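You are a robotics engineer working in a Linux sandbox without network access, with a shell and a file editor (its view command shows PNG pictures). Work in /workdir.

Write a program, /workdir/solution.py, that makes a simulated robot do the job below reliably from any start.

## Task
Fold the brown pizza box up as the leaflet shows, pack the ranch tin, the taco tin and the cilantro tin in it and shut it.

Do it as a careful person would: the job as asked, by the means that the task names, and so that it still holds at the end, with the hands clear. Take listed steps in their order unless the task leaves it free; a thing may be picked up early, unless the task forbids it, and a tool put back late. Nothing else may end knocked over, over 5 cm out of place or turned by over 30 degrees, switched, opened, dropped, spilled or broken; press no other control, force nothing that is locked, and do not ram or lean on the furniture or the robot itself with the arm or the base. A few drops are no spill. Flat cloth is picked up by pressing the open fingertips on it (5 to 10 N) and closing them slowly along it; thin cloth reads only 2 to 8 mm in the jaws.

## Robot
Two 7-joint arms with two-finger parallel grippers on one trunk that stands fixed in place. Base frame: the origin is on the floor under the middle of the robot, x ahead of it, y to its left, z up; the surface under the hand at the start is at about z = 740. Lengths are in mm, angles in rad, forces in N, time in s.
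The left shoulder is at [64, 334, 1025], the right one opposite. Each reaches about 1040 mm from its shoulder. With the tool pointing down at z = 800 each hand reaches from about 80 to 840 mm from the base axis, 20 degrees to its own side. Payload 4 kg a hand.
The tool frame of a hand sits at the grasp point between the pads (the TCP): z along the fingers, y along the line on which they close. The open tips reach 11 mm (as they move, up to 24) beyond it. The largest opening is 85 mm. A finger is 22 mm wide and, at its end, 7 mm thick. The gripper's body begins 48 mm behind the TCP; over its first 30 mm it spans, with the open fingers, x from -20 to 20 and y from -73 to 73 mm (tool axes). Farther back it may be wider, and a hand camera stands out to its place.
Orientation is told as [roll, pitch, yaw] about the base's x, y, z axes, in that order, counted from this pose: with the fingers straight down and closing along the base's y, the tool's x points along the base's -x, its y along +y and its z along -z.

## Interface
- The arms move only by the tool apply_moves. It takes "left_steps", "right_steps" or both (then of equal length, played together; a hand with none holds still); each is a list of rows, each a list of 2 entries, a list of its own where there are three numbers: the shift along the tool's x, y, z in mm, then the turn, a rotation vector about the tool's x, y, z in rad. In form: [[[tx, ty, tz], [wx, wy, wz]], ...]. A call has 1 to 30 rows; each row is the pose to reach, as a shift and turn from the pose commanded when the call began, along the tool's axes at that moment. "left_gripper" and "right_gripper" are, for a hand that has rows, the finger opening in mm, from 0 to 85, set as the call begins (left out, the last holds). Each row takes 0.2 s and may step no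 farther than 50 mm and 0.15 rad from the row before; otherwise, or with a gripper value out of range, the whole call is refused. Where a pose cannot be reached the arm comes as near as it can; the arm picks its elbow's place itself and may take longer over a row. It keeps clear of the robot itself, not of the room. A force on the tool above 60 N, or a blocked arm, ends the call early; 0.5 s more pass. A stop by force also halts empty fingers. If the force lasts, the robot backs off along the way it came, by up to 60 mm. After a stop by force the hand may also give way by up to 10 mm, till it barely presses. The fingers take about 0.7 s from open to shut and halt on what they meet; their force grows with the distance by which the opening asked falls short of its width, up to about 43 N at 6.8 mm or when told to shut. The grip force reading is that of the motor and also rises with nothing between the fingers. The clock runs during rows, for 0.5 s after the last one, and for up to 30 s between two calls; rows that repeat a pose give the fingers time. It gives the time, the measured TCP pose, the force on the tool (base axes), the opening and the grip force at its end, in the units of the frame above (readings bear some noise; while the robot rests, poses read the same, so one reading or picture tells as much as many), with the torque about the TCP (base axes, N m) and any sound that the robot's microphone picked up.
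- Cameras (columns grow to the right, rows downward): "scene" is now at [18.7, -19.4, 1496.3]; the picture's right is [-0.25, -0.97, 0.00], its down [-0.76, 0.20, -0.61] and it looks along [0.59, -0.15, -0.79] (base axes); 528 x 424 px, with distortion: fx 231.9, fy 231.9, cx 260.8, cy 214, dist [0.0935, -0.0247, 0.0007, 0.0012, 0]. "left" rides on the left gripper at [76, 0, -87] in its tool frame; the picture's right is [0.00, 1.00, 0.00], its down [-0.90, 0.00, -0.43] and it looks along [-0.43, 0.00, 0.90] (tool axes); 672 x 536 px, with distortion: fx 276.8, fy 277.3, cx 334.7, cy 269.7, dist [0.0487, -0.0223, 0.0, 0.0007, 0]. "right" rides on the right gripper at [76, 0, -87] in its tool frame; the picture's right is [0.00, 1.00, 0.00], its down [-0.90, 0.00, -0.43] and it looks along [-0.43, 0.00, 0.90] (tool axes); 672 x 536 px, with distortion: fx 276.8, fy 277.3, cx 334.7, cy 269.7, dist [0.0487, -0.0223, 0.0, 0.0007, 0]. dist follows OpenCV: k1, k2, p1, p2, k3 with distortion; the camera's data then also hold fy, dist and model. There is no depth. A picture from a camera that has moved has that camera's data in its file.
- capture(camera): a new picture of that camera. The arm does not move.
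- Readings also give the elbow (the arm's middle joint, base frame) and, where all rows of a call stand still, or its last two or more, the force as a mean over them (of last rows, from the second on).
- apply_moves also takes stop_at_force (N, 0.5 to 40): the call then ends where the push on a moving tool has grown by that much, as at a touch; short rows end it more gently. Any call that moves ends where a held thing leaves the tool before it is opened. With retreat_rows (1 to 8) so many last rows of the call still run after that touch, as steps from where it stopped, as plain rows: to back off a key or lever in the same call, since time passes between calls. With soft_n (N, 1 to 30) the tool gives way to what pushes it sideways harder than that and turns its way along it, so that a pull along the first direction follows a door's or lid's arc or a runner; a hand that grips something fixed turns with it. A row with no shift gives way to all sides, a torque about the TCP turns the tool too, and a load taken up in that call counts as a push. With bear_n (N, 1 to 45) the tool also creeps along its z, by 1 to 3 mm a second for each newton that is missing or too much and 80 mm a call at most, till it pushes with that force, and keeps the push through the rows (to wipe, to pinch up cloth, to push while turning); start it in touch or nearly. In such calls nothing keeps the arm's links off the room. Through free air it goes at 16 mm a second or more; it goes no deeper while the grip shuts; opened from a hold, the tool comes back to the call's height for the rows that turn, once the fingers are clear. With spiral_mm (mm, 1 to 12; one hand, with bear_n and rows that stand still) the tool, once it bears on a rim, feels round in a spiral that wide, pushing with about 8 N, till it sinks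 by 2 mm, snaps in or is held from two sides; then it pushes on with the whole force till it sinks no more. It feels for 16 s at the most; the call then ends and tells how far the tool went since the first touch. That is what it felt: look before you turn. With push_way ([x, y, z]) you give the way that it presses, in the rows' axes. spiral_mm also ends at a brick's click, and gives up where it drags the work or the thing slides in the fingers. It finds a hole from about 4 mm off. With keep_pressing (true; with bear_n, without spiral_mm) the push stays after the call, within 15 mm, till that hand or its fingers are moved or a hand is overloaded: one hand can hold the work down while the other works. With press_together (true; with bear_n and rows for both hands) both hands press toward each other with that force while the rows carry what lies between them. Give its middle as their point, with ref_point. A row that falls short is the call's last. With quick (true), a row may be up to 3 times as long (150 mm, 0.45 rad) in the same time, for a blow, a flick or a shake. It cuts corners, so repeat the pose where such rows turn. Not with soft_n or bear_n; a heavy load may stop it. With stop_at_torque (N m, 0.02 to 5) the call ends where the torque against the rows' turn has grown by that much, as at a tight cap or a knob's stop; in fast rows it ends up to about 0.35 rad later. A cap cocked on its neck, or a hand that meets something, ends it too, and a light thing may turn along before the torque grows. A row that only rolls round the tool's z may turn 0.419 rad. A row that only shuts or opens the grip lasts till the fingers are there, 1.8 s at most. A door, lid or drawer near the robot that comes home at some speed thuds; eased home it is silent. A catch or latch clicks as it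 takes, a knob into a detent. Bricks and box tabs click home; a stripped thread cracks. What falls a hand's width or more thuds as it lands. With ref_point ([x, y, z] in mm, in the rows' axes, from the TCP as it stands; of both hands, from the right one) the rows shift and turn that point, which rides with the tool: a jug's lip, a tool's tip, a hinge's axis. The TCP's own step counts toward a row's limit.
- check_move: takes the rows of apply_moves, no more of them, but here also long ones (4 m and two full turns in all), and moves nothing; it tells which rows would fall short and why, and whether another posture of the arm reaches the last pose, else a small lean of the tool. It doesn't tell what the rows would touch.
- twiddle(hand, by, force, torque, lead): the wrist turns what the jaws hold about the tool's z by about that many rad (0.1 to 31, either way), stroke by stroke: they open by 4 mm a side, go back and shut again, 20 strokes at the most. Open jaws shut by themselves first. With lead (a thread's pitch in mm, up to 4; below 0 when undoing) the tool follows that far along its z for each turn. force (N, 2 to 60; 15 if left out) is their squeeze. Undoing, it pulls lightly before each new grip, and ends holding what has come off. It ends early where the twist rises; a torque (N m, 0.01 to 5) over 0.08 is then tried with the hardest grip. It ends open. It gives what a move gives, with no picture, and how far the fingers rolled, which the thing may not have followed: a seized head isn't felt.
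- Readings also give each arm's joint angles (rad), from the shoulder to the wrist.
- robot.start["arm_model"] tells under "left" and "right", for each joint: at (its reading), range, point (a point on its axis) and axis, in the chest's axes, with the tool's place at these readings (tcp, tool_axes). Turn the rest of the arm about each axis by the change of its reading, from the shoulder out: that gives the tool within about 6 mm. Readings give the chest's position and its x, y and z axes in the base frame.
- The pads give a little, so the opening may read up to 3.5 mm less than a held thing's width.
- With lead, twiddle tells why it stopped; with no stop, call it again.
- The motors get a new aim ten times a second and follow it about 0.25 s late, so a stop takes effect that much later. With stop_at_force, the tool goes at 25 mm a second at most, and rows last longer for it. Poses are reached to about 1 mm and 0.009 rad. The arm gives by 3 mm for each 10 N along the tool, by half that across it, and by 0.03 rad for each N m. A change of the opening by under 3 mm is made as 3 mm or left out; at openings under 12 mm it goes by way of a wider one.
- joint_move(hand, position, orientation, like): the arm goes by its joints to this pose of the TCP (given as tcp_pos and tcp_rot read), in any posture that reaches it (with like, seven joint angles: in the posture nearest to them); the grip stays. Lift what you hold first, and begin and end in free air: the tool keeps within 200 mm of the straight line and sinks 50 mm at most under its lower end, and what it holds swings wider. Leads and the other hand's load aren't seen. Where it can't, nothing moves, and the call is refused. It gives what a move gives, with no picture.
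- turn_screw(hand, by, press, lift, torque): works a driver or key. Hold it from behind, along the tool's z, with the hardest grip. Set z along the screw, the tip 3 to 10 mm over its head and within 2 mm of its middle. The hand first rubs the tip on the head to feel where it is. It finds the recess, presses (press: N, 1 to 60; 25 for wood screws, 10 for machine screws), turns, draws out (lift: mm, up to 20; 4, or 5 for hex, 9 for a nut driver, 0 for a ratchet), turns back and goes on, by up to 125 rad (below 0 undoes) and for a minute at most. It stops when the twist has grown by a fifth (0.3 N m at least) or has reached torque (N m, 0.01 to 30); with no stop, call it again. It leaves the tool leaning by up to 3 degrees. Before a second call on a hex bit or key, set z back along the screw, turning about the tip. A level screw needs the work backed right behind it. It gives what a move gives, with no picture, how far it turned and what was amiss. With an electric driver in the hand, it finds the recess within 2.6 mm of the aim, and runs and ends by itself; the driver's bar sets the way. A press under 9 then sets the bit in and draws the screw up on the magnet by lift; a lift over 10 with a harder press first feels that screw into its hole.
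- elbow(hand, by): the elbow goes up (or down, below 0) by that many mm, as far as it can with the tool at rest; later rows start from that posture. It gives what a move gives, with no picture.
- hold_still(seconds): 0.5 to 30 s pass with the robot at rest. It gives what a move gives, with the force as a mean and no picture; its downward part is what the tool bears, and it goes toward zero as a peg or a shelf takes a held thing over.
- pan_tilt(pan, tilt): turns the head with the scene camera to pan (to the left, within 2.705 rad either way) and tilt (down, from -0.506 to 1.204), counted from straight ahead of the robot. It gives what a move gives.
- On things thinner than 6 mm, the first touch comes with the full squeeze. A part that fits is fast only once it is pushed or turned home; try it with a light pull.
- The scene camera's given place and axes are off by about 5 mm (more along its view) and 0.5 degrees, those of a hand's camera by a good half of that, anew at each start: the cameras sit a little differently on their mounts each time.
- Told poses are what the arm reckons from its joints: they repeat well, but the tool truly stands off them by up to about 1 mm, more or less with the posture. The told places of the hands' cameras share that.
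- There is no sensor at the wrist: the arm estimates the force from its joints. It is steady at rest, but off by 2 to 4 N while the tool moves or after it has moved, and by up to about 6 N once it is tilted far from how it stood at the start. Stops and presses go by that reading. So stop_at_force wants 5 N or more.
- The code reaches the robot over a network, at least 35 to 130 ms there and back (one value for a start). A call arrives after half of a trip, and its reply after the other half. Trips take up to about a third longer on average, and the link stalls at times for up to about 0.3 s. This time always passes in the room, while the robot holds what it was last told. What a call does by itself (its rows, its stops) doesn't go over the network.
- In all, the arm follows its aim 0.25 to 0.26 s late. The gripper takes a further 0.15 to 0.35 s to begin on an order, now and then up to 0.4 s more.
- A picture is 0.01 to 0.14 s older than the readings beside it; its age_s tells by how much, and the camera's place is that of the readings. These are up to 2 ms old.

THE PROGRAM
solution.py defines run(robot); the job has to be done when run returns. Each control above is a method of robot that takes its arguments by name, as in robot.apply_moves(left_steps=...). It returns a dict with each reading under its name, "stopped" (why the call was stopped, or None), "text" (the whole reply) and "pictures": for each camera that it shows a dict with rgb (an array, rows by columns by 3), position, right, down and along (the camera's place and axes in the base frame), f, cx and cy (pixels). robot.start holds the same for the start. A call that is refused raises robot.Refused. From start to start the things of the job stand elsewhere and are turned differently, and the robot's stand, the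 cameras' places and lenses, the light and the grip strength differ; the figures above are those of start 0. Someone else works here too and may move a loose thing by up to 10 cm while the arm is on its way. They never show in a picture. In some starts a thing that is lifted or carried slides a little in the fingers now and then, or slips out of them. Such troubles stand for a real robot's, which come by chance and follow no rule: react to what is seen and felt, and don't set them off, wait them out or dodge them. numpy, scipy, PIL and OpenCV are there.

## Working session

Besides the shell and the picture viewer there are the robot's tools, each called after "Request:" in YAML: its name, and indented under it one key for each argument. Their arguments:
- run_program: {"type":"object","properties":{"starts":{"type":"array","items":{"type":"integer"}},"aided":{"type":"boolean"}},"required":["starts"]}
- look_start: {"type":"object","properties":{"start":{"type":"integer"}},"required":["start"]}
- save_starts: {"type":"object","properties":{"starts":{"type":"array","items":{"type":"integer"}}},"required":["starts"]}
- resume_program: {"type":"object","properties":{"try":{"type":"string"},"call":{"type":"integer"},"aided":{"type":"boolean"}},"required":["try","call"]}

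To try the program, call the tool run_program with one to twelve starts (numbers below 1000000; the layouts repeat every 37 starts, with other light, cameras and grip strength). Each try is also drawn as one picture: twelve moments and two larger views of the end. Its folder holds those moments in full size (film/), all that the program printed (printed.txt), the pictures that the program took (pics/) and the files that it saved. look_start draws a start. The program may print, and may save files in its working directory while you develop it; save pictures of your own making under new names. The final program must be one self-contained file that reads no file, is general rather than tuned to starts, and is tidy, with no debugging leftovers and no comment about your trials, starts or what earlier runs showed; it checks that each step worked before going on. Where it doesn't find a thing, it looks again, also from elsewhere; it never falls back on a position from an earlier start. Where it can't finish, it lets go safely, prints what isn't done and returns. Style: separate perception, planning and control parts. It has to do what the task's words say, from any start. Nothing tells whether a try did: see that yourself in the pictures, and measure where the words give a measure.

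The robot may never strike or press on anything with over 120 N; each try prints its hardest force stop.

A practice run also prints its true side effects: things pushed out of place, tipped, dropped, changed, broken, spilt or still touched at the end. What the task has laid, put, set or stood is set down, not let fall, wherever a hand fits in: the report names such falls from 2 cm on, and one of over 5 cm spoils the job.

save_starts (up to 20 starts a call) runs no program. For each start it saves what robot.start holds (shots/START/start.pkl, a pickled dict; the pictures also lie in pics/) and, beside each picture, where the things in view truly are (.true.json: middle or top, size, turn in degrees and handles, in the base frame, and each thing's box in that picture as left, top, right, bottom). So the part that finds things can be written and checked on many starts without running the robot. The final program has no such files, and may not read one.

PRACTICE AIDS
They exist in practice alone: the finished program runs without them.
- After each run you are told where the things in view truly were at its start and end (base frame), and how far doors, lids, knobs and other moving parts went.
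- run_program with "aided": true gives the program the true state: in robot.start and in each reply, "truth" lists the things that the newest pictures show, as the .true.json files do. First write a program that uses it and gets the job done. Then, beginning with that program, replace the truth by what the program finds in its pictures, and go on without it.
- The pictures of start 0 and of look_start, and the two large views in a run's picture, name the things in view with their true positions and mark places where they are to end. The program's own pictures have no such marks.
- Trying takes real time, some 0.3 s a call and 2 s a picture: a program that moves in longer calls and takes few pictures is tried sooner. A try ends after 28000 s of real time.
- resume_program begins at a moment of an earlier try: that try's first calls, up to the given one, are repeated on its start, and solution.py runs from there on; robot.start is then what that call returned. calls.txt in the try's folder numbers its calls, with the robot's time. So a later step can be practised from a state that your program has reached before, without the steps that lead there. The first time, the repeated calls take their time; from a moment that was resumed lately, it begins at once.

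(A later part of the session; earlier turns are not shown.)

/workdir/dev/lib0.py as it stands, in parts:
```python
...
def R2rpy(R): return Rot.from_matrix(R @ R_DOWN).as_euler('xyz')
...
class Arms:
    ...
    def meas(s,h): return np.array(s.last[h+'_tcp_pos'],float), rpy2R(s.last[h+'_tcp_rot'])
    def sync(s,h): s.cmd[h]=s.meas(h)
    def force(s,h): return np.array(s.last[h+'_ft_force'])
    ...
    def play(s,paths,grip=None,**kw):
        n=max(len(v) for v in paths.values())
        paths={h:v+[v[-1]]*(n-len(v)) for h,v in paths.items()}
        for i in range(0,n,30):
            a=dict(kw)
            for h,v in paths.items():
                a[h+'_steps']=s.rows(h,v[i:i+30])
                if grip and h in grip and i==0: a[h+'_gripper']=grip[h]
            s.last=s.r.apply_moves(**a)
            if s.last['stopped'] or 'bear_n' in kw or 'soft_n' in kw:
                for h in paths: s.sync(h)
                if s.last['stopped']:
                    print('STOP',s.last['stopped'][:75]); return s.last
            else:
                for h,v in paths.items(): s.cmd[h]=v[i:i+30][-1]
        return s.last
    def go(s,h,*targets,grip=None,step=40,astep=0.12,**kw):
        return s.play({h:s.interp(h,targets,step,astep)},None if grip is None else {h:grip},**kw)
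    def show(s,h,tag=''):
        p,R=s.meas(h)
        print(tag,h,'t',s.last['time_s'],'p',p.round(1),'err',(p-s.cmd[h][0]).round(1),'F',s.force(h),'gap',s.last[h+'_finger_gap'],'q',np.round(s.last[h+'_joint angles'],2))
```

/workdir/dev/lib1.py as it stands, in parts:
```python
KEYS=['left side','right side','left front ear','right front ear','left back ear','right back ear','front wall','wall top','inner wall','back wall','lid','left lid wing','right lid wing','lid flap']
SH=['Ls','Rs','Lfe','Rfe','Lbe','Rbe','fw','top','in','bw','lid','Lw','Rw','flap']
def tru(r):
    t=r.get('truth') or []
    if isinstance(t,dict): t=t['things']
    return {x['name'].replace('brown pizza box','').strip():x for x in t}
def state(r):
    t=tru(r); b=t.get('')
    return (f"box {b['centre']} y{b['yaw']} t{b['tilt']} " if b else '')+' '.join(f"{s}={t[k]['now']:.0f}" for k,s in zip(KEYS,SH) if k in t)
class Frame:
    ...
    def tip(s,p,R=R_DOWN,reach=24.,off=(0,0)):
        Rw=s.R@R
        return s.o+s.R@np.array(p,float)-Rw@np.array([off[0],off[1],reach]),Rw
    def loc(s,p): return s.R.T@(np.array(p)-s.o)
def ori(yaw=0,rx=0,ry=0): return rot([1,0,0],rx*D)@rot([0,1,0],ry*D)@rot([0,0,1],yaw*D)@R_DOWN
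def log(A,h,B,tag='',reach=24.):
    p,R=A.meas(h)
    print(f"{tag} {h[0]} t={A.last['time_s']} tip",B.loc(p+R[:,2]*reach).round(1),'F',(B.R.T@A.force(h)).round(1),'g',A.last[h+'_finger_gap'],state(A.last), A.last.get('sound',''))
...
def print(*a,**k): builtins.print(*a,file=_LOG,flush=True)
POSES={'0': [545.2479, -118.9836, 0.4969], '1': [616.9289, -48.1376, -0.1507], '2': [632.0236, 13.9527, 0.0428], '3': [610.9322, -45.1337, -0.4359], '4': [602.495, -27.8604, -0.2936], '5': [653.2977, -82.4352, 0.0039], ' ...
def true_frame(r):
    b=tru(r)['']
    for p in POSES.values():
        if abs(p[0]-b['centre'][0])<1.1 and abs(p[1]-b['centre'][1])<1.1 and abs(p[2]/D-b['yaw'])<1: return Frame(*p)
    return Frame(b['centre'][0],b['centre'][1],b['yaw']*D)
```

Request:
run_program:
  starts: [18]
  aided: true

```text
start 18: the program ran to its end; ended at 24 s after 19 calls; force stops 0; side effects: kit box is still touched; kit box lid is still touched; picture: runs/005_start18/film.png
truly, at the start (base frame, mm): brown pizza box middle [532.0, -86.0, 741.0], turned -1.0 degrees; ranch tin middle [535.0, -361.0, 758.0], turned -102.0 degrees; brown pizza box inside top [532.0, -85.0, 743.0], turned -1.0 degrees; taco tin middle [626.0, -355.0, 758.0], turned -95.0 degrees; cilantro tin middle [714.0, -382.0, 758.0], turned -88.0 degrees; brown pizza box left side middle [416.0, -84.0, 741.0], turned to 0.0 degrees (shut 90.0, open 0.0); brown pizza box left back ear middle [418.0, 26.0, 741.0], turned to 0.0 degrees (shut 90.0, open 0.0); seasoning board middle [626.0, -363.0, 744.0], turned -97.0 degrees; brown pizza box left front ear middle [414.0, -197.0, 741.0], turned to -0.0 degrees (shut 90.0, open 0.0); brown pizza box back wall middle [534.0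, 25.0, 741.0], turned to -0.0 degrees (shut 90.0, open 0.0); brown pizza box inner wall middle [529.0, -253.0, 741.0], turned to 0.0 degrees (shut 90.0, open 0.0); brown pizza box left lid wing middle [430.0, 136.0, 741.0], turned to 0.0 degrees (shut 90.0, open 0.0); brown pizza box wall top middle [530.0, -226.0, 741.0], turned to -0.0 degrees (shut 90.0, open 0.0); brown pizza box front wall middle [530.0, -198.0, 741.0], turned to -0.0 degrees (shut 90.0, open 0.0); brown pizza box lid middle [536.0, 131.0, 741.0], turned to 0.0 degrees (shut 90.0, open 0.0); brown pizza box right side middle [648.0, -88.0, 741.0], turned to 0.0 degrees (shut 90.0, open 0.0)
truly, at the end (base frame, mm): brown pizza box middle [535.0, -87.0, 741.0], turned -1.0 degrees; ranch tin middle [535.0, -361.0, 758.0], turned -102.0 degrees; brown pizza box inside top [535.0, -85.0, 743.0], turned -1.0 degrees; taco tin middle [626.0, -355.0, 758.0], turned -95.0 degrees; cilantro tin middle [714.0, -382.0, 758.0], turned -88.0 degrees; brown pizza box back wall middle [536.0, 24.0, 741.0], turned to 0.0 degrees (shut 90.0, open 0.0); brown pizza box lid middle [537.0, 130.0, 741.0], turned to 0.0 degrees (shut 90.0, open 0.0); brown pizza box left side middle [419.0, -86.0, 742.0], turned to 0.9 degrees (shut 90.0, open 0.0); brown pizza box left back ear middle [420.0, 25.0, 742.0], turned to 0.0 degrees (shut 90.0, open 0.0); brown pizza box right back ear middle [652.0, 22.0, 741.0], turned to 0.0 degrees (shut 90.0, open 0.0); brown pizza box left front ear middle [418.0, -198.0, 742.0], turned to 0.0 degrees (shut 90.0, open 0.0); brown pizza box left lid wing middle [431.0, 135.0, 742.0], turned to 0.1 degrees (shut 90.0, open 0.0); brown pizza box right lid wing middle [643.0,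 132.0, 742.0], turned to 0.1 degrees (shut 90.0, open 0.0); brown pizza box right side middle [651.0, -88.0, 742.0], turned to 0.0 degrees (shut 90.0, open 0.0); brown pizza box lid flap middle [538.0, 232.0, 741.0], turned to 0.0 degrees (shut 90.0, open 0.0); brown pizza box front wall middle [534.0, -198.0, 742.0], turned to 0.0 degrees (shut 90.0, open 0.0)
truly, parts that move: brown pizza box left side turns from 90 (shut) to 0 (open) degrees: 0 at the start, 0 to 3.3 on the way, 0.9 at the end; brown pizza box left back ear turns from 90 (shut) to 0 (open) degrees: 0 at the start, 0 to 0 on the way, 0 at the end; brown pizza box left front ear turns from 90 (shut) to 0 (open) degrees: -0 at the start, -0 to -0 on the way, 0 at the end; brown pizza box back wall turns from 90 (shut) to 0 (open) degrees: -0 at the start, -0 to -0 on the way, 0 at the end; brown pizza box inner wall turns from 90 (shut) to 0 (open) degrees: 0 at the start, 0 to 0 on the way, 0 at the end; brown pizza box left lid wing turns from 90 (shut) to 0 (open) degrees: 0 at the start, 0 to 0.1 on the way, 0.1 at the end; brown pizza box wall top turns from 90 (shut) to 0 (open) degrees: -0 at the start, -0 to -0 on the way, -0 at the end; brown pizza box front wall turns from 90 (shut) to 0 (open) degrees: -0 at the start, -0 to -0 on the way, 0 at the end
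```

```bash
cd /workdir; ./L; ls $(ls -d runs/* | tail -1) $(ls -d runs/* | tail -1)/pics
```

```text
/workdir/runs/005_start18
STOP stopped in row 5 (left hand): the force on the tool changed by as much as w
press l t=6.0 tip [  0.2 120.    2. ] F [-6.1  5.  20.2] g 85.8 box [532.0, -87.0, 741.0] y-1.0 t0 Ls=0 Rs=0 Lbe=0 Rbe=0 fw=-0 top=-0 bw=0 lid=0 Lw=0 Rw=0 flap=0 
above r t=9.4 tip [-160.   -20.1    8.1] F [ 0.2 -1.1  2.8] g 0.0 box [532.0, -87.0, 741.0] y-1.0 t0 Ls=0 Rs=0 Lfe=-0 Lbe=0 Rbe=0 fw=-0 bw=-0 lid=0 Lw=0 Rw=0 flap=0 
STOP stopped in row 7 (right hand): the force on the tool changed by as much as 
touch r t=11.4 tip [-1.61e+02 -1.97e+01 -1.00e-01] F [-1.1 -2.3  2.3] g 0.0 box [532.0, -87.0, 741.0] y-1.0 t0 Ls=0 Rs=0 Lfe=-0 Lbe=0 Rbe=0 fw=-0 bw=-0 lid=0 Lw=0 Rw=0 flap=0 
up r t=12.4 tip [-157.1  -20.     0.6] F [ 0.3 -1.5  1.3] g 0.0 box [532.0, -87.0, 741.0] y-1.0 t0 Ls=0 Rs=0 Lfe=-0 Lbe=0 Rbe=0 fw=-0 top=-0 bw=-0 lid=0 Lw=0 Rw=0 
edge r t=14.2 tip [-148.8  -20.8    0.4] F [-4.7 -1.3  3.2] g 0.0 box [535.0, -87.0, 741.0] y-1.0 t0 Ls=0 Rs=0 Lfe=0 Lbe=0 Rbe=0 fw=0 top=-0 bw=-0 lid=0 Lw=0 Rw=0 
th0 r t=15.0 tip [-148.8  -20.9    0.4] F [-4.5 -1.2  2.8] g 0.0 box [535.0, -87.0, 741.0] y-1.0 t0 Ls=0 Rs=0 Lfe=0 Lbe=0 Rbe=0 fw=0 top=-0 bw=-0 lid=0 Lw=0 Rw=0 
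th5 r t=16.0 tip [-148.6  -20.7    3.4] F [-2.7 -0.8  0.1] g 0.0 box [535.0, -87.0, 741.0] y-1.0 t0 Ls=3 Rs=0 Lfe=0 Lbe=0 Rbe=0 fw=0 top=-0 bw=-0 lid=0 Lw=0 Rw=0 
th10 r t=17.1 tip [-146.   -20.5    8.5] F [-0.1 -0.9  1.7] g 0.0 box [535.0, -87.0, 741.0] y-1.0 t0 Ls=1 Rs=0 Lfe=0 Lbe=0 Rbe=0 fw=0 top=-0 bw=-0 lid=0 Lw=0 Rw=0 
box [535.0, -87.0, 741.0] y-1.0 t0 Ls=1 Rs=0 Lfe=0 Lbe=0 Rbe=0 fw=0 top=-0 bw=-0 lid=0 Lw=0 Rw=0
th20 r t=18.5 tip [-144.   -20.1   16.6] F [-0.7 -1.8  1.8] g 0.0 box [535.0, -87.0, 741.0] y-1.0 t0 Ls=1 Rs=0 Lfe=0 Lbe=0 Rbe=0 fw=0 top=-0 bw=-0 lid=0 Lw=0 Rw=0 
th30 r t=19.8 tip [-140.3  -20.    23.9] F [ 0.4 -1.4  1.4] g 0.0 box [535.0, -87.0, 741.0] y-1.0 t0 Ls=1 Rs=0 Lfe=0 Lbe=0 Rbe=0 fw=0 top=-0 bw=0 lid=0 Lw=0 Rw=0 
th45 r t=21.4 tip [-132.3  -20.    32.7] F [ 0.9 -1.8  2.3] g 0.0 box [535.0, -87.0, 741.0] y-1.0 t0 Ls=1 Rs=0 Lfe=0 Lbe=0 Rbe=0 fw=0 top=-0 bw=0 lid=0 Lw=0 Rw=0 
box [535.0, -87.0, 741.0] y-1.0 t0 Ls=1 Rs=0 Lfe=0 Lbe=0 Rbe=0 fw=0 top=-0 bw=0 lid=0 Lw=0 Rw=0
th60 r t=23.1 tip [-122.3  -20.9   40.1] F [ 1.1 -1.2  2.7] g 0.0 box [535.0, -87.0, 741.0] y-1.0 t0 Ls=1 Rs=0 Lfe=0 Lbe=0 Rbe=0 fw=0 top=-0 bw=0 lid=0 Lw=0 Rw=0 
off r t=24.3 tip [-169.2  -20.    59.9] F [ 0.6 -0.8  3.2] g 0.0 box [535.0, -87.0, 741.0] y-1.0 t0 Ls=1 Rs=0 Lfe=0 Lbe=0 Rbe=0 fw=0 bw=0 lid=0 Lw=0 Rw=0 flap=0 
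box [535.0, -87.0, 741.0] y-1.0 t0 Ls=1 Rs=0 Lfe=0 Lbe=0 Rbe=0 fw=0 bw=0 lid=0 Lw=0 Rw=0 flap=0
runs/005_start18:
calls.txt
film
film.png
log.txt
pics
printed.txt
solution.py

runs/005_start18/pics:
000_left.json
000_left.png
000_right.json
000_right.png
000_scene.json
000_scene.png
008_right.json
008_right.png
015_right.json
015_right.png
019_right.json
019_right.png
023_right.json
023_right.png
```

View /workdir/runs/005_start18/pics/015_right.png

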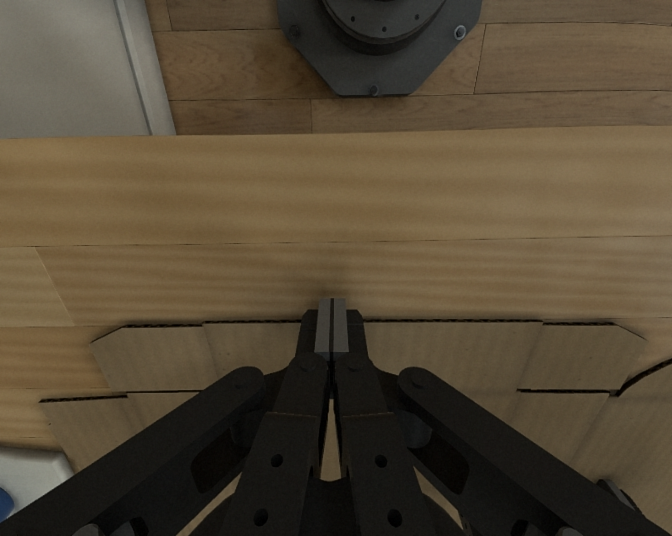

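View /workdir/runs/005_start18/film.png

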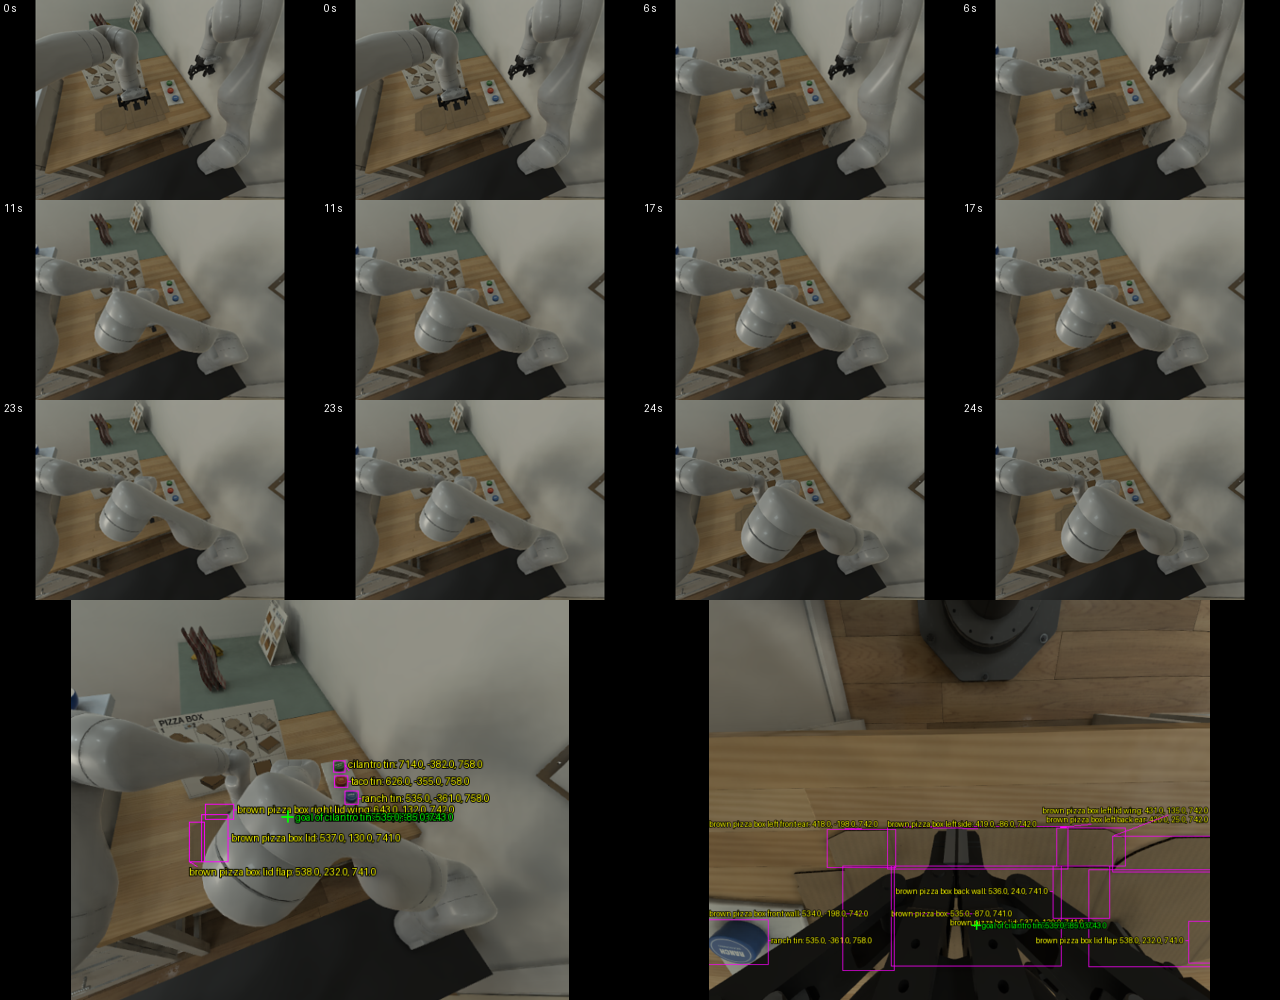

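```bash
cd /workdir; cat >> dev/lib1.py <<'EOF'
def jmove(A,h,pose,like):
    A.last=A.r.joint_move(hand=h,position=list(map(float,pose[0])),orientation=R2rpy(pose[1]).tolist(),like=like); A.sync(h)
def press(A,h,B,p,R,reach,n,grip=None):
    p=np.array(p,float)
    A.go(h,B.tip(p+[0,0,8],R,reach),grip=grip)
    A.go(h,B.tip(p+[0,0,-6],R,reach),stop_at_force=8,step=3)
    way=(A.cmd[h][1].T@[0,0,-1.]).tolist()
    A.go(h,*[A.cmd[h]]*5,bear_n=n,keep_pressing=True,push_way=way); log(A,h,B,'press',reach)
EOF
cat dev/lib0.py dev/lib1.py > solution.py; cat >> solution.py <<'EOF'
def run(robot):
    A=Arms(robot)
    B=true_frame(robot.start)
    RL=ori(180,-10,-10)
    jmove(A,'left',B.tip([50,30,150],RL,11),[0.6,0.6,0,1.3,0,1.2,-0.6])
    jmove(A,'right',B.tip([-160,-100,200],ori(0)),[0.5,0.5,0,1.4,0,1.2,2.6]); A.show('right'); A.show('left')
    RL=ori(180,0,10)
    press(A,'left',B,[50,30,3],RL,11,30)
    y=-10
    A.go('right',B.tip([-160,y,100]),B.tip([-160,y,8]),grip=0); log(A,'right',B,'above')
    r=A.go('right',B.tip([-160,y,-5]),stop_at_force=5,step=2); log(A,'right',B,'touch')
    z=B.loc(A.meas('right')[0])[2]-24
    A.go('right',B.tip([-156,y,z+1.0])); log(A,'right',B,'up')
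    r=A.go('right',B.tip([-147,y,z+1.0]),stop_at_force=6,step=1); log(A,'right',B,'edge')
    way=(A.cmd['right'][1].T@B.R@[1.,0,0]).tolist()
    A.go('right',*[A.cmd['right']]*5,bear_n=8,push_way=way); log(A,'right',B,'bear')
    L=50; th0=0
    for th in (5,10,20,30,45):
        p,R=A.cmd['right']
        path=[(p+B.R@[L*(np.cos(th0*D)-np.cos(a*D)),0,L*(np.sin(a*D)-np.sin(th0*D))],R) for a in np.linspace(th0,th,6)[1:]]; th0=th
        A.go('right',*path,bear_n=8 if th<25 else 5,push_way=way); log(A,'right',B,f'th{th}')
        if th in(5,): print(state(robot.capture(camera='right')))
    A.go('right',B.tip([-170,y,40])); log(A,'right',B,'off')
    print(state(robot.capture(camera='right')))
    print(state(robot.capture(camera='scene')))
EOF
```

```text
(no output)
```

Request:
run_program:
  starts: [18]
  aided: true

```text
start 18: the program ran to its end; ended at 49 s after 19 calls; force stops 0; side effects: kit box is still touched; picture: runs/006_start18/film.png
truly, at the start (base frame, mm): brown pizza box middle [532.0, -86.0, 741.0], turned -1.0 degrees; ranch tin middle [535.0, -361.0, 758.0], turned -102.0 degrees; brown pizza box inside top [532.0, -85.0, 743.0], turned -1.0 degrees; taco tin middle [626.0, -355.0, 758.0], turned -95.0 degrees; cilantro tin middle [714.0, -382.0, 758.0], turned -88.0 degrees; brown pizza box left side middle [416.0, -84.0, 741.0], turned to 0.0 degrees (shut 90.0, open 0.0); brown pizza box left back ear middle [418.0, 26.0, 741.0], turned to 0.0 degrees (shut 90.0, open 0.0); seasoning board middle [626.0, -363.0, 744.0], turned -97.0 degrees; brown pizza box left front ear middle [414.0, -197.0, 741.0], turned to -0.0 degrees (shut 90.0, open 0.0); brown pizza box back wall middle [534.0, 25.0, 741.0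], turned to -0.0 degrees (shut 90.0, open 0.0); brown pizza box inner wall middle [529.0, -253.0, 741.0], turned to 0.0 degrees (shut 90.0, open 0.0); brown pizza box left lid wing middle [430.0, 136.0, 741.0], turned to 0.0 degrees (shut 90.0, open 0.0); brown pizza box wall top middle [530.0, -226.0, 741.0], turned to -0.0 degrees (shut 90.0, open 0.0); brown pizza box front wall middle [530.0, -198.0, 741.0], turned to -0.0 degrees (shut 90.0, open 0.0); brown pizza box lid middle [536.0, 131.0, 741.0], turned to 0.0 degrees (shut 90.0, open 0.0); brown pizza box right side middle [648.0, -88.0, 741.0], turned to 0.0 degrees (shut 90.0, open 0.0)
truly, at the end (base frame, mm): brown pizza box middle [537.0, -89.0, 741.0], turned -1.0 degrees; ranch tin middle [535.0, -361.0, 758.0], turned -102.0 degrees; brown pizza box inside top [537.0, -87.0, 743.0], turned -1.0 degrees; taco tin middle [626.0, -355.0, 758.0], turned -95.0 degrees; cilantro tin middle [714.0, -382.0, 758.0], turned -88.0 degrees; brown pizza box right side middle [654.0, -90.0, 741.0], turned to 0.1 degrees (shut 90.0, open 0.0); brown pizza box left side middle [421.0, -87.0, 742.0], turned to 0.0 degrees (shut 90.0, open 0.0); brown pizza box back wall middle [539.0, 22.0, 741.0], turned to 0.2 degrees (shut 90.0, open 0.0); brown pizza box right back ear middle [655.0, 20.0, 742.0], turned to 0.1 degrees (shut 90.0, open 0.0); brown pizza box left front ear middle [420.0, -200.0, 742.0], turned to -0.0 degrees (shut 90.0, open 0.0); brown pizza box left back ear middle [423.0, 23.0, 741.0], turned to 0.1 degrees (shut 90.0, open 0.0); brown pizza box front wall middle [536.0, -200.0, 742.0], turned to -0.0 degrees (shut 90.0, open 0.0); brown pizza box right front ear middle [652.0, -203.0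, 742.0], turned to -0.0 degrees (shut 90.0, open 0.0); brown pizza box wall top middle [536.0, -228.0, 742.0], turned to -0.0 degrees (shut 90.0, open 0.0); brown pizza box lid middle [540.0, 128.0, 742.0], turned to -0.1 degrees (shut 90.0, open 0.0); brown pizza box right lid wing middle [646.0, 130.0, 742.0], turned to 0.0 degrees (shut 90.0, open 0.0)
truly, parts that move: brown pizza box left side turns from 90 (shut) to 0 (open) degrees: 0 at the start, 0 to 7.9 on the way, 0 at the end; brown pizza box left back ear turns from 90 (shut) to 0 (open) degrees: 0 at the start, 0 to 0.1 on the way, 0.1 at the end; brown pizza box left front ear turns from 90 (shut) to 0 (open) degrees: -0 at the start, -0 to -0 on the way, -0 at the end; brown pizza box back wall turns from 90 (shut) to 0 (open) degrees: -0 at the start, -0 to 0.2 on the way, 0.2 at the end; brown pizza box inner wall turns from 90 (shut) to 0 (open) degrees: 0 at the start, 0 to 0 on the way, -0 at the end; brown pizza box left lid wing turns from 90 (shut) to 0 (open) degrees: 0 at the start, 0 to 0 on the way, 0 at the end; brown pizza box wall top turns from 90 (shut) to 0 (open) degrees: -0 at the start, -0 to -0 on the way, -0 at the end; brown pizza box front wall turns from 90 (shut) to 0 (open) degrees: -0 at the start, -0 to -0 on the way, -0 at the end
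```

```bash
cd /workdir; ./L
```

```text
/workdir/runs/006_start18
 right t 24.3 p [ 370.5 -183.9  963.5] err [0. 0. 0.] F [ 0.4 -1.4  2.6] gap 85.1 q [ 0.2   0.2  -0.28  1.94  0.07  1.02  2.61]
 left t 24.3 p [581.1 -55.5 900.7] err [-0.1 -0.1  0.2] F [-1.   0.5  0.2] gap 85.1 q [ 0.74  0.76  0.24  1.25 -0.27  0.92 -0.44]
STOP stopped in row 5 (left hand): the force on the tool changed by as much as w
press l t=30.0 tip [51.2 28.8  3.3] F [-9.4  7.3 28.7] g 85.8 box [533.0, -87.0, 741.0] y-1.0 t0 Ls=0 Rs=0 Rfe=0 Lbe=0 Rbe=0 fw=0 top=-0 in=-0 bw=0 lid=-0 Rw=0 
above r t=32.8 tip [-159.9  -10.3    8.8] F [-0.5  0.3  1.1] g 0.0 box [534.0, -88.0, 741.0] y-1.0 t0 Ls=0 Rs=0 Lfe=-0 Rfe=0 Lbe=0 Rbe=0 fw=0 top=-0 bw=0 lid=-0 Rw=0 
STOP stopped in row 7 (right hand): the force on the tool changed by as much as 
touch r t=34.8 tip [-158.9  -10.1    0. ] F [-1.4  0.7  1.8] g 0.0 box [534.0, -88.0, 741.0] y-1.0 t0 Ls=0 Rs=0 Lfe=-0 Rfe=0 Lbe=0 Rbe=0 fw=-0 top=-0 bw=0 lid=-0 Rw=0 
up r t=35.6 tip [-156.5  -10.3    0.8] F [-0.6  0.4  2. ] g 0.0 box [534.0, -88.0, 741.0] y-1.0 t0 Ls=0 Rs=0 Lfe=-0 Rfe=0 Lbe=0 Rbe=0 fw=-0 top=-0 bw=0 lid=-0 Rw=0 
edge r t=38.2 tip [-149.5  -10.4    0.8] F [-5.3  0.9  1.6] g 0.0 box [534.0, -88.0, 741.0] y-1.0 t0 Ls=-0 Rs=0 Lfe=-0 Rfe=0 Lbe=0 Rbe=0 fw=-0 top=-0 bw=0 lid=-0 Rw=0 
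bear r t=39.9 tip [-148.5  -10.8    0.5] F [-7.   0.5  2.9] g 0.0 box [535.0, -88.0, 741.0] y-1.0 t0 Ls=-0 Rs=0 Lfe=-0 Rfe=0 Lbe=0 Rbe=0 fw=-0 top=-0 bw=0 lid=-0 Rw=0 
th5 r t=41.5 tip [-147.2  -11.5    3.2] F [-6.4 -1.5  0.4] g 0.0 box [536.0, -89.0, 741.0] y-1.0 t0 Ls=3 Rs=0 Lfe=-0 Rfe=0 Lbe=0 Rbe=0 fw=-0 top=-0 bw=0 lid=-0 Rw=0 
box [536.0, -89.0, 741.0] y-1.0 t0 Ls=3 Rs=0 Lfe=-0 Rfe=0 Lbe=0 Rbe=0 fw=-0 top=-0 bw=0 lid=-0 Rw=0
th10 r t=43.2 tip [-146.3  -11.7    7.5] F [-6.7 -1.2  0.3] g 0.0 box [537.0, -89.0, 741.0] y-1.0 t0 Ls=8 Rs=0 Lfe=-0 Rfe=0 Lbe=0 Rbe=0 fw=-0 top=-0 bw=0 lid=-0 Rw=0 
th20 r t=44.9 tip [-137.7  -10.3   18.2] F [0.5 0.6 0.9] g 0.0 box [537.0, -89.0, 741.0] y-1.0 t0 Ls=0 Rs=0 Lfe=-0 Rfe=-0 Lbe=0 Rbe=0 fw=-0 top=-0 bw=0 lid=-0 Rw=0 
th30 r t=46.5 tip [-122.    -9.7   26.1] F [ 0.3 -3.4  1.7] g 0.0 box [537.0, -89.0, 741.0] y-1.0 t0 Ls=0 Rs=0 Lfe=-0 Rfe=-0 Lbe=0 Rbe=0 fw=-0 top=-0 bw=0 lid=-0 Rw=0 
th45 r t=48.1 tip [-103.5   -9.8   35.9] F [ 0.1 -2.3  1.3] g 0.0 box [537.0, -89.0, 741.0] y-1.0 t0 Ls=0 Rs=0 Lfe=-0 Rfe=-0 Lbe=0 Rbe=0 fw=-0 top=-0 bw=0 lid=-0 Rw=0 
off r t=49.1 tip [-169.7  -10.5   41.2] F [ 0.2 -0.4  0.9] g 0.0 box [537.0, -89.0, 741.0] y-1.0 t0 Ls=0 Rs=0 Lfe=-0 Rfe=-0 Lbe=0 Rbe=0 fw=-0 top=-0 bw=0 lid=-0 Rw=0 
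box [537.0, -89.0, 741.0] y-1.0 t0 Ls=0 Rs=0 Lfe=-0 Rfe=-0 Lbe=0 Rbe=0 fw=-0 top=-0 bw=0 lid=-0 Rw=0
box [537.0, -89.0, 741.0] y-1.0 t0 Ls=0 Rs=0 Lfe=-0 Rfe=-0 Lbe=0 Rbe=0 fw=-0 top=-0 bw=0 lid=-0 Rw=0
```

```bash
cd /workdir; cat dev/lib0.py dev/lib1.py > solution.py; cat >> solution.py <<'EOF'
def boxx(A,B):
    return B.loc(tru(A.last)['']['centre'])[0]
def run(robot):
    A=Arms(robot)
    B=Frame(*POSES['18'])
    RL=ori(180,0,0)
    press(A,'left',B,[50,30,3],RL,11,35)
    y=0
    for trial,(N,RR) in enumerate([(12,ori(0,0,-0))]):
        A.go('right',B.tip([-162,y,60],RR),B.tip([-162,y,8],RR),grip=0)
        r=A.go('right',B.tip([-162,y,-5],RR),stop_at_force=5,step=2); log(A,'right',B,'touch')
        z=B.loc(A.meas('right')[0])[2]-24
        r=A.go('right',B.tip([-140,y,z+0.5],RR),stop_at_force=N-3,step=1.5); log(A,'right',B,'edge')
        way=(A.cmd['right'][1].T@B.R@[1.,0,0]).tolist()
        L=50; th0=0
        for th in (0,3,6,9,12,15,20,25,30,40,50,60):
            p,R=A.cmd['right']
            d=B.R@[L*(np.cos(th0*D)-np.cos(th*D)),0,L*(np.sin(th*D)-np.sin(th0*D))]; th0=th
            f=-(B.R.T@A.force('right'))[0]
            d=d+B.R@[np.clip((N*(1 if th<25 else .5)-f)*0.25,-1,1.5),0,0]
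            A.go('right',(p+d,R),step=2); log(A,'right',B,f'th{th}'); 
            if th in (0,12): log(A,'left',B,'   ',11)
            if th>8 and tru(A.last).get('left side',{'now':5})['now']<1.5: break
    A.go('right',B.tip([-170,y,40])); log(A,'right',B,'off')
EOF
```

```text
(no output)
```

Request:
resume_program:
  try: "runs/006_start18"
  call: 2
  aided: true

```text
start 18: the program ran to its end; ended at 47 s after 14 calls; force stops 0; side effects: kit box is still touched; picture: runs/007_start18/film.png
truly, at the start (base frame, mm): brown pizza box middle [532.0, -86.0, 741.0], turned -1.0 degrees; ranch tin middle [535.0, -361.0, 758.0], turned -102.0 degrees; brown pizza box inside top [532.0, -85.0, 743.0], turned -1.0 degrees; taco tin middle [626.0, -355.0, 758.0], turned -95.0 degrees; cilantro tin middle [714.0, -382.0, 758.0], turned -88.0 degrees; brown pizza box left side middle [416.0, -84.0, 741.0], turned to 0.0 degrees (shut 90.0, open 0.0); brown pizza box left back ear middle [418.0, 26.0, 741.0], turned to 0.0 degrees (shut 90.0, open 0.0); seasoning board middle [626.0, -363.0, 744.0], turned -97.0 degrees; brown pizza box left front ear middle [414.0, -197.0, 741.0], turned to -0.0 degrees (shut 90.0, open 0.0); brown pizza box back wall middle [534.0, 25.0, 741.0], turned to -0.0 degrees (shut 90.0, open 0.0); brown pizza box inner wall middle [529.0, -253.0, 741.0], turned to 0.0 degrees (shut 90.0, open 0.0); brown pizza box left lid wing middle [430.0, 136.0, 741.0], turned to 0.0 degrees (shut 90.0, open 0.0); brown pizza box wall top middle [530.0, -226.0, 741.0], turned to -0.0 degrees (shut 90.0, open 0.0); brown pizza box front wall middle [530.0, -198.0, 741.0], turned to -0.0 degrees (shut 90.0, open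 0.0); brown pizza box lid middle [536.0, 131.0, 741.0], turned to 0.0 degrees (shut 90.0, open 0.0); brown pizza box right side middle [648.0, -88.0, 741.0], turned to 0.0 degrees (shut 90.0, open 0.0)
truly, at the end (base frame, mm): brown pizza box middle [538.0, -89.0, 741.0], turned -1.0 degrees; ranch tin middle [535.0, -361.0, 758.0], turned -102.0 degrees; brown pizza box inside top [538.0, -88.0, 743.0], turned -1.0 degrees; taco tin middle [626.0, -355.0, 758.0], turned -95.0 degrees; cilantro tin middle [714.0, -382.0, 758.0], turned -88.0 degrees; brown pizza box right side middle [654.0, -90.0, 741.0], turned to 0.1 degrees (shut 90.0, open 0.0); brown pizza box left side middle [422.0, -88.0, 742.0], turned to 0.1 degrees (shut 90.0, open 0.0); brown pizza box back wall middle [539.0, 22.0, 741.0], turned to 0.2 degrees (shut 90.0, open 0.0); brown pizza box right back ear middle [655.0, 20.0, 742.0], turned to 0.1 degrees (shut 90.0, open 0.0); brown pizza box left back ear middle [423.0, 22.0, 741.0], turned to 0.1 degrees (shut 90.0, open 0.0); brown pizza box left front ear middle [421.0, -201.0, 742.0], turned to -0.0 degrees (shut 90.0, open 0.0); brown pizza box front wall middle [537.0, -201.0, 742.0], turned to -0.0 degrees (shut 90.0, open 0.0); brown pizza box right front ear middle [653.0, -203.0, 742.0], turned to -0.0 degrees (shut 90.0, open 0.0); brown pizza box wall top middle [537.0, -229.0, 742.0], turned to -0.0 degrees (shut 90.0, open 0.0); brown pizza box lid middle [540.0, 128.0, 742.0], turned to -0.1 degrees (shut 90.0, open 0.0); brown pizza box right lid wing middle [646.0, 130.0, 742.0], turned to 0.0 degrees (shut 90.0, open 0.0)
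truly, parts that move: brown pizza box left side turns from 90 (shut) to 0 (open) degrees: 0 at the start, 0 to 11.9 on the way, 0.1 at the end; brown pizza box left back ear turns from 90 (shut) to 0 (open) degrees: 0 at the start, 0 to 0.1 on the way, 0.1 at the end; brown pizza box left front ear turns from 90 (shut) to 0 (open) degrees: -0 at the start, -0 to -0 on the way, -0 at the end; brown pizza box back wall turns from 90 (shut) to 0 (open) degrees: -0 at the start, -0 to 0.2 on the way, 0.2 at the end; brown pizza box inner wall turns from 90 (shut) to 0 (open) degrees: 0 at the start, 0 to 0 on the way, -0 at the end; brown pizza box left lid wing turns from 90 (shut) to 0 (open) degrees: 0 at the start, 0 to 0 on the way, 0 at the end; brown pizza box wall top turns from 90 (shut) to 0 (open) degrees: -0 at the start, -0 to -0 on the way, -0 at the end; brown pizza box front wall turns from 90 (shut) to 0 (open) degrees: -0 at the start, -0 to -0 on the way, -0 at the end
```

```bash
cd /workdir; ./L | cut -c1-120
```

```text
/workdir/runs/007_start18
press l t=29.8 tip [50.9 28.3  1.6] F [-12.2   8.   34.5] g 86.1 box [533.0, -87.0, 741.0] y-1.0 t0 Ls=0 Rs=0 Rfe=0 Lbe=
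STOP stopped in row 7 (right hand): the force on the tool changed by as much as 
touch r t=34.6 tip [-161.5    0.4    0.2] F [-1.2  1.   2.9] g 0.0 box [533.0, -87.0, 741.0] y-1.0 t0 Ls=0 Rs=0 Lfe=-0 R
STOP stopped in row 15 (right hand): the force on the tool changed by as much as
edge r t=38.5 tip [-147.5   -0.3    0.2] F [-2.1  0.7  1.4] g 0.0 box [536.0, -89.0, 741.0] y-1.0 t0 Ls=0 Rs=0 Lfe=-0 Rf
th0 r t=39.3 tip [-1.468e+02  1.000e-01  1.000e-01] F [-4.8  0.1  1.4] g 0.0 box [536.0, -89.0, 741.0] y-1.0 t0 Ls=0 Rs=
    l t=39.3 tip [54.5 26.7  1.5] F [-7.4  5.4 34.3] g 86.1 box [536.0, -89.0, 741.0] y-1.0 t0 Ls=0 Rs=0 Lfe=-0 Rfe=0 Lb
th3 r t=40.3 tip [-1.468e+02  1.000e-01  1.600e+00] F [-5.8 -0.3  0.3] g 0.0 box [536.0, -89.0, 741.0] y-1.0 t0 Ls=2 Rs=
th6 r t=41.3 tip [-1.466e+02 -1.000e-01  3.400e+00] F [-6.2 -1.1  0. ] g 0.0 box [537.0, -89.0, 741.0] y-1.0 t0 Ls=4 Rs=
th9 r t=42.4 tip [-145.6   -0.5    6.3] F [-7.2 -0.2  0.2] g 0.0 box [537.0, -89.0, 741.0] y-1.0 t0 Ls=7 Rs=0 Lfe=-0 Rfe
th12 r t=43.4 tip [-145.1   -1.     7.9] F [-8.2 -1.9 -1.1] g 0.0 box [538.0, -89.0, 741.0] y-1.0 t0 Ls=9 Rs=0 Lfe=-0 Rf
    l t=43.4 tip [55.5 26.3  1.7] F [-4.7  4.3 32.7] g 86.1 box [538.0, -89.0, 741.0] y-1.0 t0 Ls=9 Rs=0 Lfe=-0 Rfe=0 Lb
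th15 r t=44.4 tip [-144.6   -1.1   10.2] F [-9.8 -2.6 -1.3] g 0.0 box [538.0, -89.0, 741.0] y-1.0 t0 Ls=12 Rs=0 Lfe=-0 R
th20 r t=45.6 tip [-135.6    0.8   16.7] F [ 0.8 -1.4  2.5] g 0.0 box [538.0, -89.0, 741.0] y-1.0 t0 Ls=0 Rs=0 Lfe=-0 Rf
off r t=46.6 tip [-170.3    0.2   40.1] F [ 1.2 -2.2  1. ] g 0.0 box [538.0, -89.0, 741.0] y-1.0 t0 Ls=0 Rs=0 Lfe=-0 Rfe
```

```bash
cd /workdir; sed -i "s/^def log(A,h,B,tag='',reach=24.):/np.set_printoptions(suppress=True)\ndef log(A,h,B,tag='',reach=24.):/" dev/lib1.py
python3 - <<'EOF'
s=open('/workdir/dev/lib1.py').read()
s=s.replace("for k,s in zip(KEYS,SH) if k in t)","for k,s in zip(KEYS,SH) if k in t and abs(t[k]['now'])>0.6)")
s=s.replace("f\"box {b['centre']} y{b['yaw']} t{b['tilt']} \"","f\"box {b['centre'][0]:.0f},{b['centre'][1]:.0f},{b['centre'][2]:.0f} y{b['yaw']:.0f} t{b['tilt']} \"")
open('/workdir/dev/lib1.py','w').write(s)
s=open('/workdir/dev/lib0.py').read().replace("print('STOP',s.last['stopped'][:75]);","(print('STOP',s.last['stopped'][:150]) if 'as was asked' not in s.last['stopped'] else 0);")
open('/workdir/dev/lib0.py','w').write(s)
EOF
cat dev/lib0.py dev/lib1.py > solution.py; cat >> solution.py <<'EOF'
def run(robot):
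    A=Arms(robot)
    B=Frame(*POSES['18'])
    RL=ori(180,0,0)
    press(A,'left',B,[55,30,3],RL,11,42)
    y=0
    N=20; RR=ori(0,0,-0)
    A.go('right',B.tip([-162,y,60],RR),B.tip([-162,y,8],RR),grip=0)
    r=A.go('right',B.tip([-162,y,-5],RR),stop_at_force=5,step=2); log(A,'right',B,'touch')
    z=B.loc(A.meas('right')[0])[2]-24
    r=A.go('right',B.tip([-140,y,z+0.5],RR),stop_at_force=8,step=1.5); log(A,'right',B,'edge')
    L=50; th0=0
    for th in (0,0,0,3,6,9,12,15,20,25,30,35,40,50,60):
        p,R=A.cmd['right']
        d=B.R@[L*(np.cos(th0*D)-np.cos(th*D)),0,L*(np.sin(th*D)-np.sin(th0*D))]; th0=th
        f=-(B.R.T@A.force('right'))[0]
        d=d+B.R@[np.clip((N*(1 if th<28 else .5)-f)*0.6,-3,5),0,0]
        A.go('right',(p+d,R),step=2); log(A,'right',B,f'th{th}'); 
        if th>8 and tru(A.last).get('left side',{'now':5})['now']<1.5: break
    A.go('right',B.tip([-170,y,25]),step=10); log(A,'right',B,'off')
    A.last=robot.hold_still(seconds=5); log(A,'right',B,'wait')
EOF
```

```text
(no output)
```

Request:
resume_program:
  try: "runs/006_start18"
  call: 2
  aided: true

```text
start 18: the program ran to its end; ended at 65 s after 23 calls; force stops 0; side effects: kit box is still touched; picture: runs/008_start18/film.png
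truly, at the start (base frame, mm): brown pizza box middle [532.0, -86.0, 741.0], turned -1.0 degrees; ranch tin middle [535.0, -361.0, 758.0], turned -102.0 degrees; brown pizza box inside top [532.0, -85.0, 743.0], turned -1.0 degrees; taco tin middle [626.0, -355.0, 758.0], turned -95.0 degrees; cilantro tin middle [714.0, -382.0, 758.0], turned -88.0 degrees; brown pizza box left side middle [416.0, -84.0, 741.0], turned to 0.0 degrees (shut 90.0, open 0.0); brown pizza box left back ear middle [418.0, 26.0, 741.0], turned to 0.0 degrees (shut 90.0, open 0.0); seasoning board middle [626.0, -363.0, 744.0], turned -97.0 degrees; brown pizza box left front ear middle [414.0, -197.0, 741.0], turned to -0.0 degrees (shut 90.0, open 0.0); brown pizza box back wall middle [534.0, 25.0, 741.0], turned to -0.0 degrees (shut 90.0, open 0.0); brown pizza box inner wall middle [529.0, -253.0, 741.0], turned to 0.0 degrees (shut 90.0, open 0.0); brown pizza box left lid wing middle [430.0, 136.0, 741.0], turned to 0.0 degrees (shut 90.0, open 0.0); brown pizza box wall top middle [530.0, -226.0, 741.0], turned to -0.0 degrees (shut 90.0, open 0.0); brown pizza box front wall middle [530.0, -198.0, 741.0], turned to -0.0 degrees (shut 90.0, open 0.0); brown pizza box lid middle [536.0, 131.0, 741.0], turned to 0.0 degrees (shut 90.0, open 0.0); brown pizza box right side middle [648.0, -88.0, 741.0], turned to 0.0 degrees (shut 90.0, open 0.0)
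truly, at the end (base frame, mm): brown pizza box middle [545.0, -91.0, 741.0], turned 0.0 degrees; ranch tin middle [535.0, -361.0, 758.0], turned -102.0 degrees; brown pizza box inside top [545.0, -89.0, 743.0], turned 0.0 degrees; taco tin middle [626.0, -355.0, 758.0], turned -95.0 degrees; cilantro tin middle [714.0, -382.0, 758.0], turned -88.0 degrees; brown pizza box right side middle [661.0, -92.0, 742.0], turned to 0.2 degrees (shut 90.0, open 0.0); brown pizza box left side middle [430.0, -90.0, 750.0], turned to 20.3 degrees (shut 90.0, open 0.0); brown pizza box back wall middle [546.0, 21.0, 741.0], turned to 0.2 degrees (shut 90.0, open 0.0); brown pizza box right back ear middle [662.0, 19.0, 742.0], turned to 0.3 degrees (shut 90.0, open 0.0); brown pizza box left back ear middle [431.0, 21.0, 750.0], turned to 0.1 degrees (shut 90.0, open 0.0); brown pizza box left front ear middle [429.0, -202.0, 750.0], turned to -0.0 degrees (shut 90.0, open 0.0); brown pizza box front wall middle [544.0, -202.0, 742.0], turned to -0.0 degrees (shut 90.0, open 0.0); brown pizza box right front ear middle [660.0, -204.0, 742.0], turned to -0.0 degrees (shut 90.0, open 0.0); brown pizza box wall top middle [544.0, -230.0, 742.0], turned to -0.0 degrees (shut 90.0, open 0.0); brown pizza box lid middle [546.0, 127.0, 742.0], turned to -0.2 degrees (shut 90.0, open 0.0); brown pizza box right lid wing middle [653.0, 129.0, 742.0], turned to 0.0 degrees (shut 90.0, open 0.0)
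truly, parts that move: brown pizza box left side turns from 90 (shut) to 0 (open) degrees: 0 at the start, 0 to 49.6 on the way, 20.3 at the end; brown pizza box left back ear turns from 90 (shut) to 0 (open) degrees: 0 at the start, 0 to 0.1 on the way, 0.1 at the end; brown pizza box left front ear turns from 90 (shut) to 0 (open) degrees: -0 at the start, -0 to -0 on the way, -0 at the end; brown pizza box back wall turns from 90 (shut) to 0 (open) degrees: -0 at the start, -0 to 0.2 on the way, 0.2 at the end; brown pizza box inner wall turns from 90 (shut) to 0 (open) degrees: 0 at the start, 0 to 0 on the way, -0 at the end; brown pizza box left lid wing turns from 90 (shut) to 0 (open) degrees: 0 at the start, 0 to 0 on the way, 0 at the end; brown pizza box wall top turns from 90 (shut) to 0 (open) degrees: -0 at the start, -0 to -0 on the way, -0 at the end; brown pizza box front wall turns from 90 (shut) to 0 (open) degrees: -0 at the start, -0 to -0 on the way, -0 at the end
```

```bash
cd /workdir; ./L | cut -c1-120
```

```text
/workdir/runs/008_start18
press l t=29.8 tip [55.8 28.   1.5] F [-13.8   8.7  41.5] g 86.1 box 533,-87,741 y-1 t0  
touch r t=34.8 tip [-161.7    0.9    0.2] F [-0.9  1.1  1.6] g 0.0 box 534,-88,741 y-1 t0  
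edge r t=38.4 tip [-147.5   -0.4    0.7] F [-1.1  0.4  2. ] g 0.0 box 536,-89,741 y-1 t0  
th0 r t=39.6 tip [-147.2    0.2    0.1] F [-8.   1.1  1.6] g 0.0 box 536,-89,741 y-1 t0  
th0 r t=40.8 tip [-145.9   -0.7   -0.1] F [-12.5   0.2   3.1] g 0.0 box 538,-89,741 y-1 t0  
th0 r t=42.1 tip [-144.1   -0.7    0.1] F [-17.   -1.4   5.2] g 0.0 box 539,-90,741 y-1 t0  
th3 r t=43.1 tip [-142.1   -1.5    0.3] F [-17.5  -0.3   1.6] g 0.0 box 541,-90,741 y-1 t0  
th6 r t=44.2 tip [-141.4   -2.     2.7] F [-16.8  -0.4  -0.1] g 0.0 box 542,-90,741 y0 t0 Ls=3 
th9 r t=45.2 tip [-140.1   -2.2    5.5] F [-17.8  -2.3  -1.1] g 0.0 box 543,-91,741 y0 t0 Ls=6 
th12 r t=46.2 tip [-139.2   -2.2    6.8] F [-19.4  -4.2  -1.1] g 0.0 box 544,-91,741 y0 t0 Ls=8 
th15 r t=47.3 tip [-138.2   -2.2    9.4] F [-20.6  -4.5   0.2] g 0.0 box 544,-91,741 y0 t0 Ls=11 
th20 r t=48.5 tip [-137.    -2.2   14. ] F [-18.8  -3.1   0.5] g 0.0 box 545,-91,741 y0 t0 Ls=16 
th25 r t=49.7 tip [-135.1   -2.    18.8] F [-19.1  -2.7   3.6] g 0.0 box 545,-91,741 y0 t0 Ls=23 
th30 r t=50.7 tip [-132.5   -2.    24.2] F [-14.8  -3.5   3.1] g 0.0 box 545,-91,741 y0 t0 Ls=29 
th35 r t=51.8 tip [-130.4   -1.7   27.7] F [-11.9  -4.5   3. ] g 0.0 box 545,-91,741 y0 t0 Ls=34 
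th40 r t=52.8 tip [-127.2   -0.9   32.1] F [-9.  -3.1  2.1] g 0.0 box 545,-91,741 y0 t0 Ls=38 
th50 r t=54.4 tip [-120.1   -0.8   39.3] F [-8.9 -2.5  5.1] g 0.0 box 545,-91,741 y0 t0 Ls=50 
th60 r t=57.2 tip [-107.6    0.1   43.8] F [ 1.1 -0.4  1.4] g 0.0 box 545,-91,741 y0 t0 Ls=20 
off r t=59.2 tip [-171.     0.5   24.4] F [-0.4 -1.8  3.6] g 0.0 box 545,-91,741 y0 t0 Ls=20 
wait r t=64.8 tip [-170.8    0.5   24.4] F [-0.5 -1.7  3.5] g 0.0 box 545,-91,741 y0 t0 Ls=20 
```

```bash
cd /workdir; tail -3 runs/008_start18/calls.txt; pip list 2>/dev/null | head -30; cat dev/lib0.py dev/lib1.py > solution.py; cat >> solution.py <<'EOF'
def E(th):
    a=th*D
    if th<=90: return np.array([-91.4-49.6*np.cos(a)-1.5*np.sin(a),0,max(1.0,1.5+49.6*np.sin(a)-10)])
    return np.array([-91.4-40*np.cos(a)-1.5*np.sin(a),0,1.5+40*np.sin(a)-1.5*np.cos(a)])
def run(robot):
    A=Arms(robot)
    B=Frame(545.2,-90.8,-0.3*D)
    A.go('right',B.tip([-160,0,8]))
    cur=20
    for top in (70,90,110,130,150):
        path=[B.tip(E(t)-[11,0,0]) for t in np.arange(cur,top+1,10)]
        A.go('right',*path); log(A,'right',B,f'to{top}')
        cur=top-60
        A.go('right',*[B.tip(E(t)-[13,0,0]) for t in np.arange(top,cur-1,-15)]); log(A,'right',B,'   off')
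    A.go('right',B.tip([-160,0,40]));log(A,'right',B,'   off')
    A.last=robot.hold_still(seconds=10); log(A,'right',B,'wait')
    robot.capture(camera='right');robot.capture(camera='left')
EOF
```

```text
23 57.2 s apply_moves
24 59.2 s apply_moves
25 64.8 s hold_still
```

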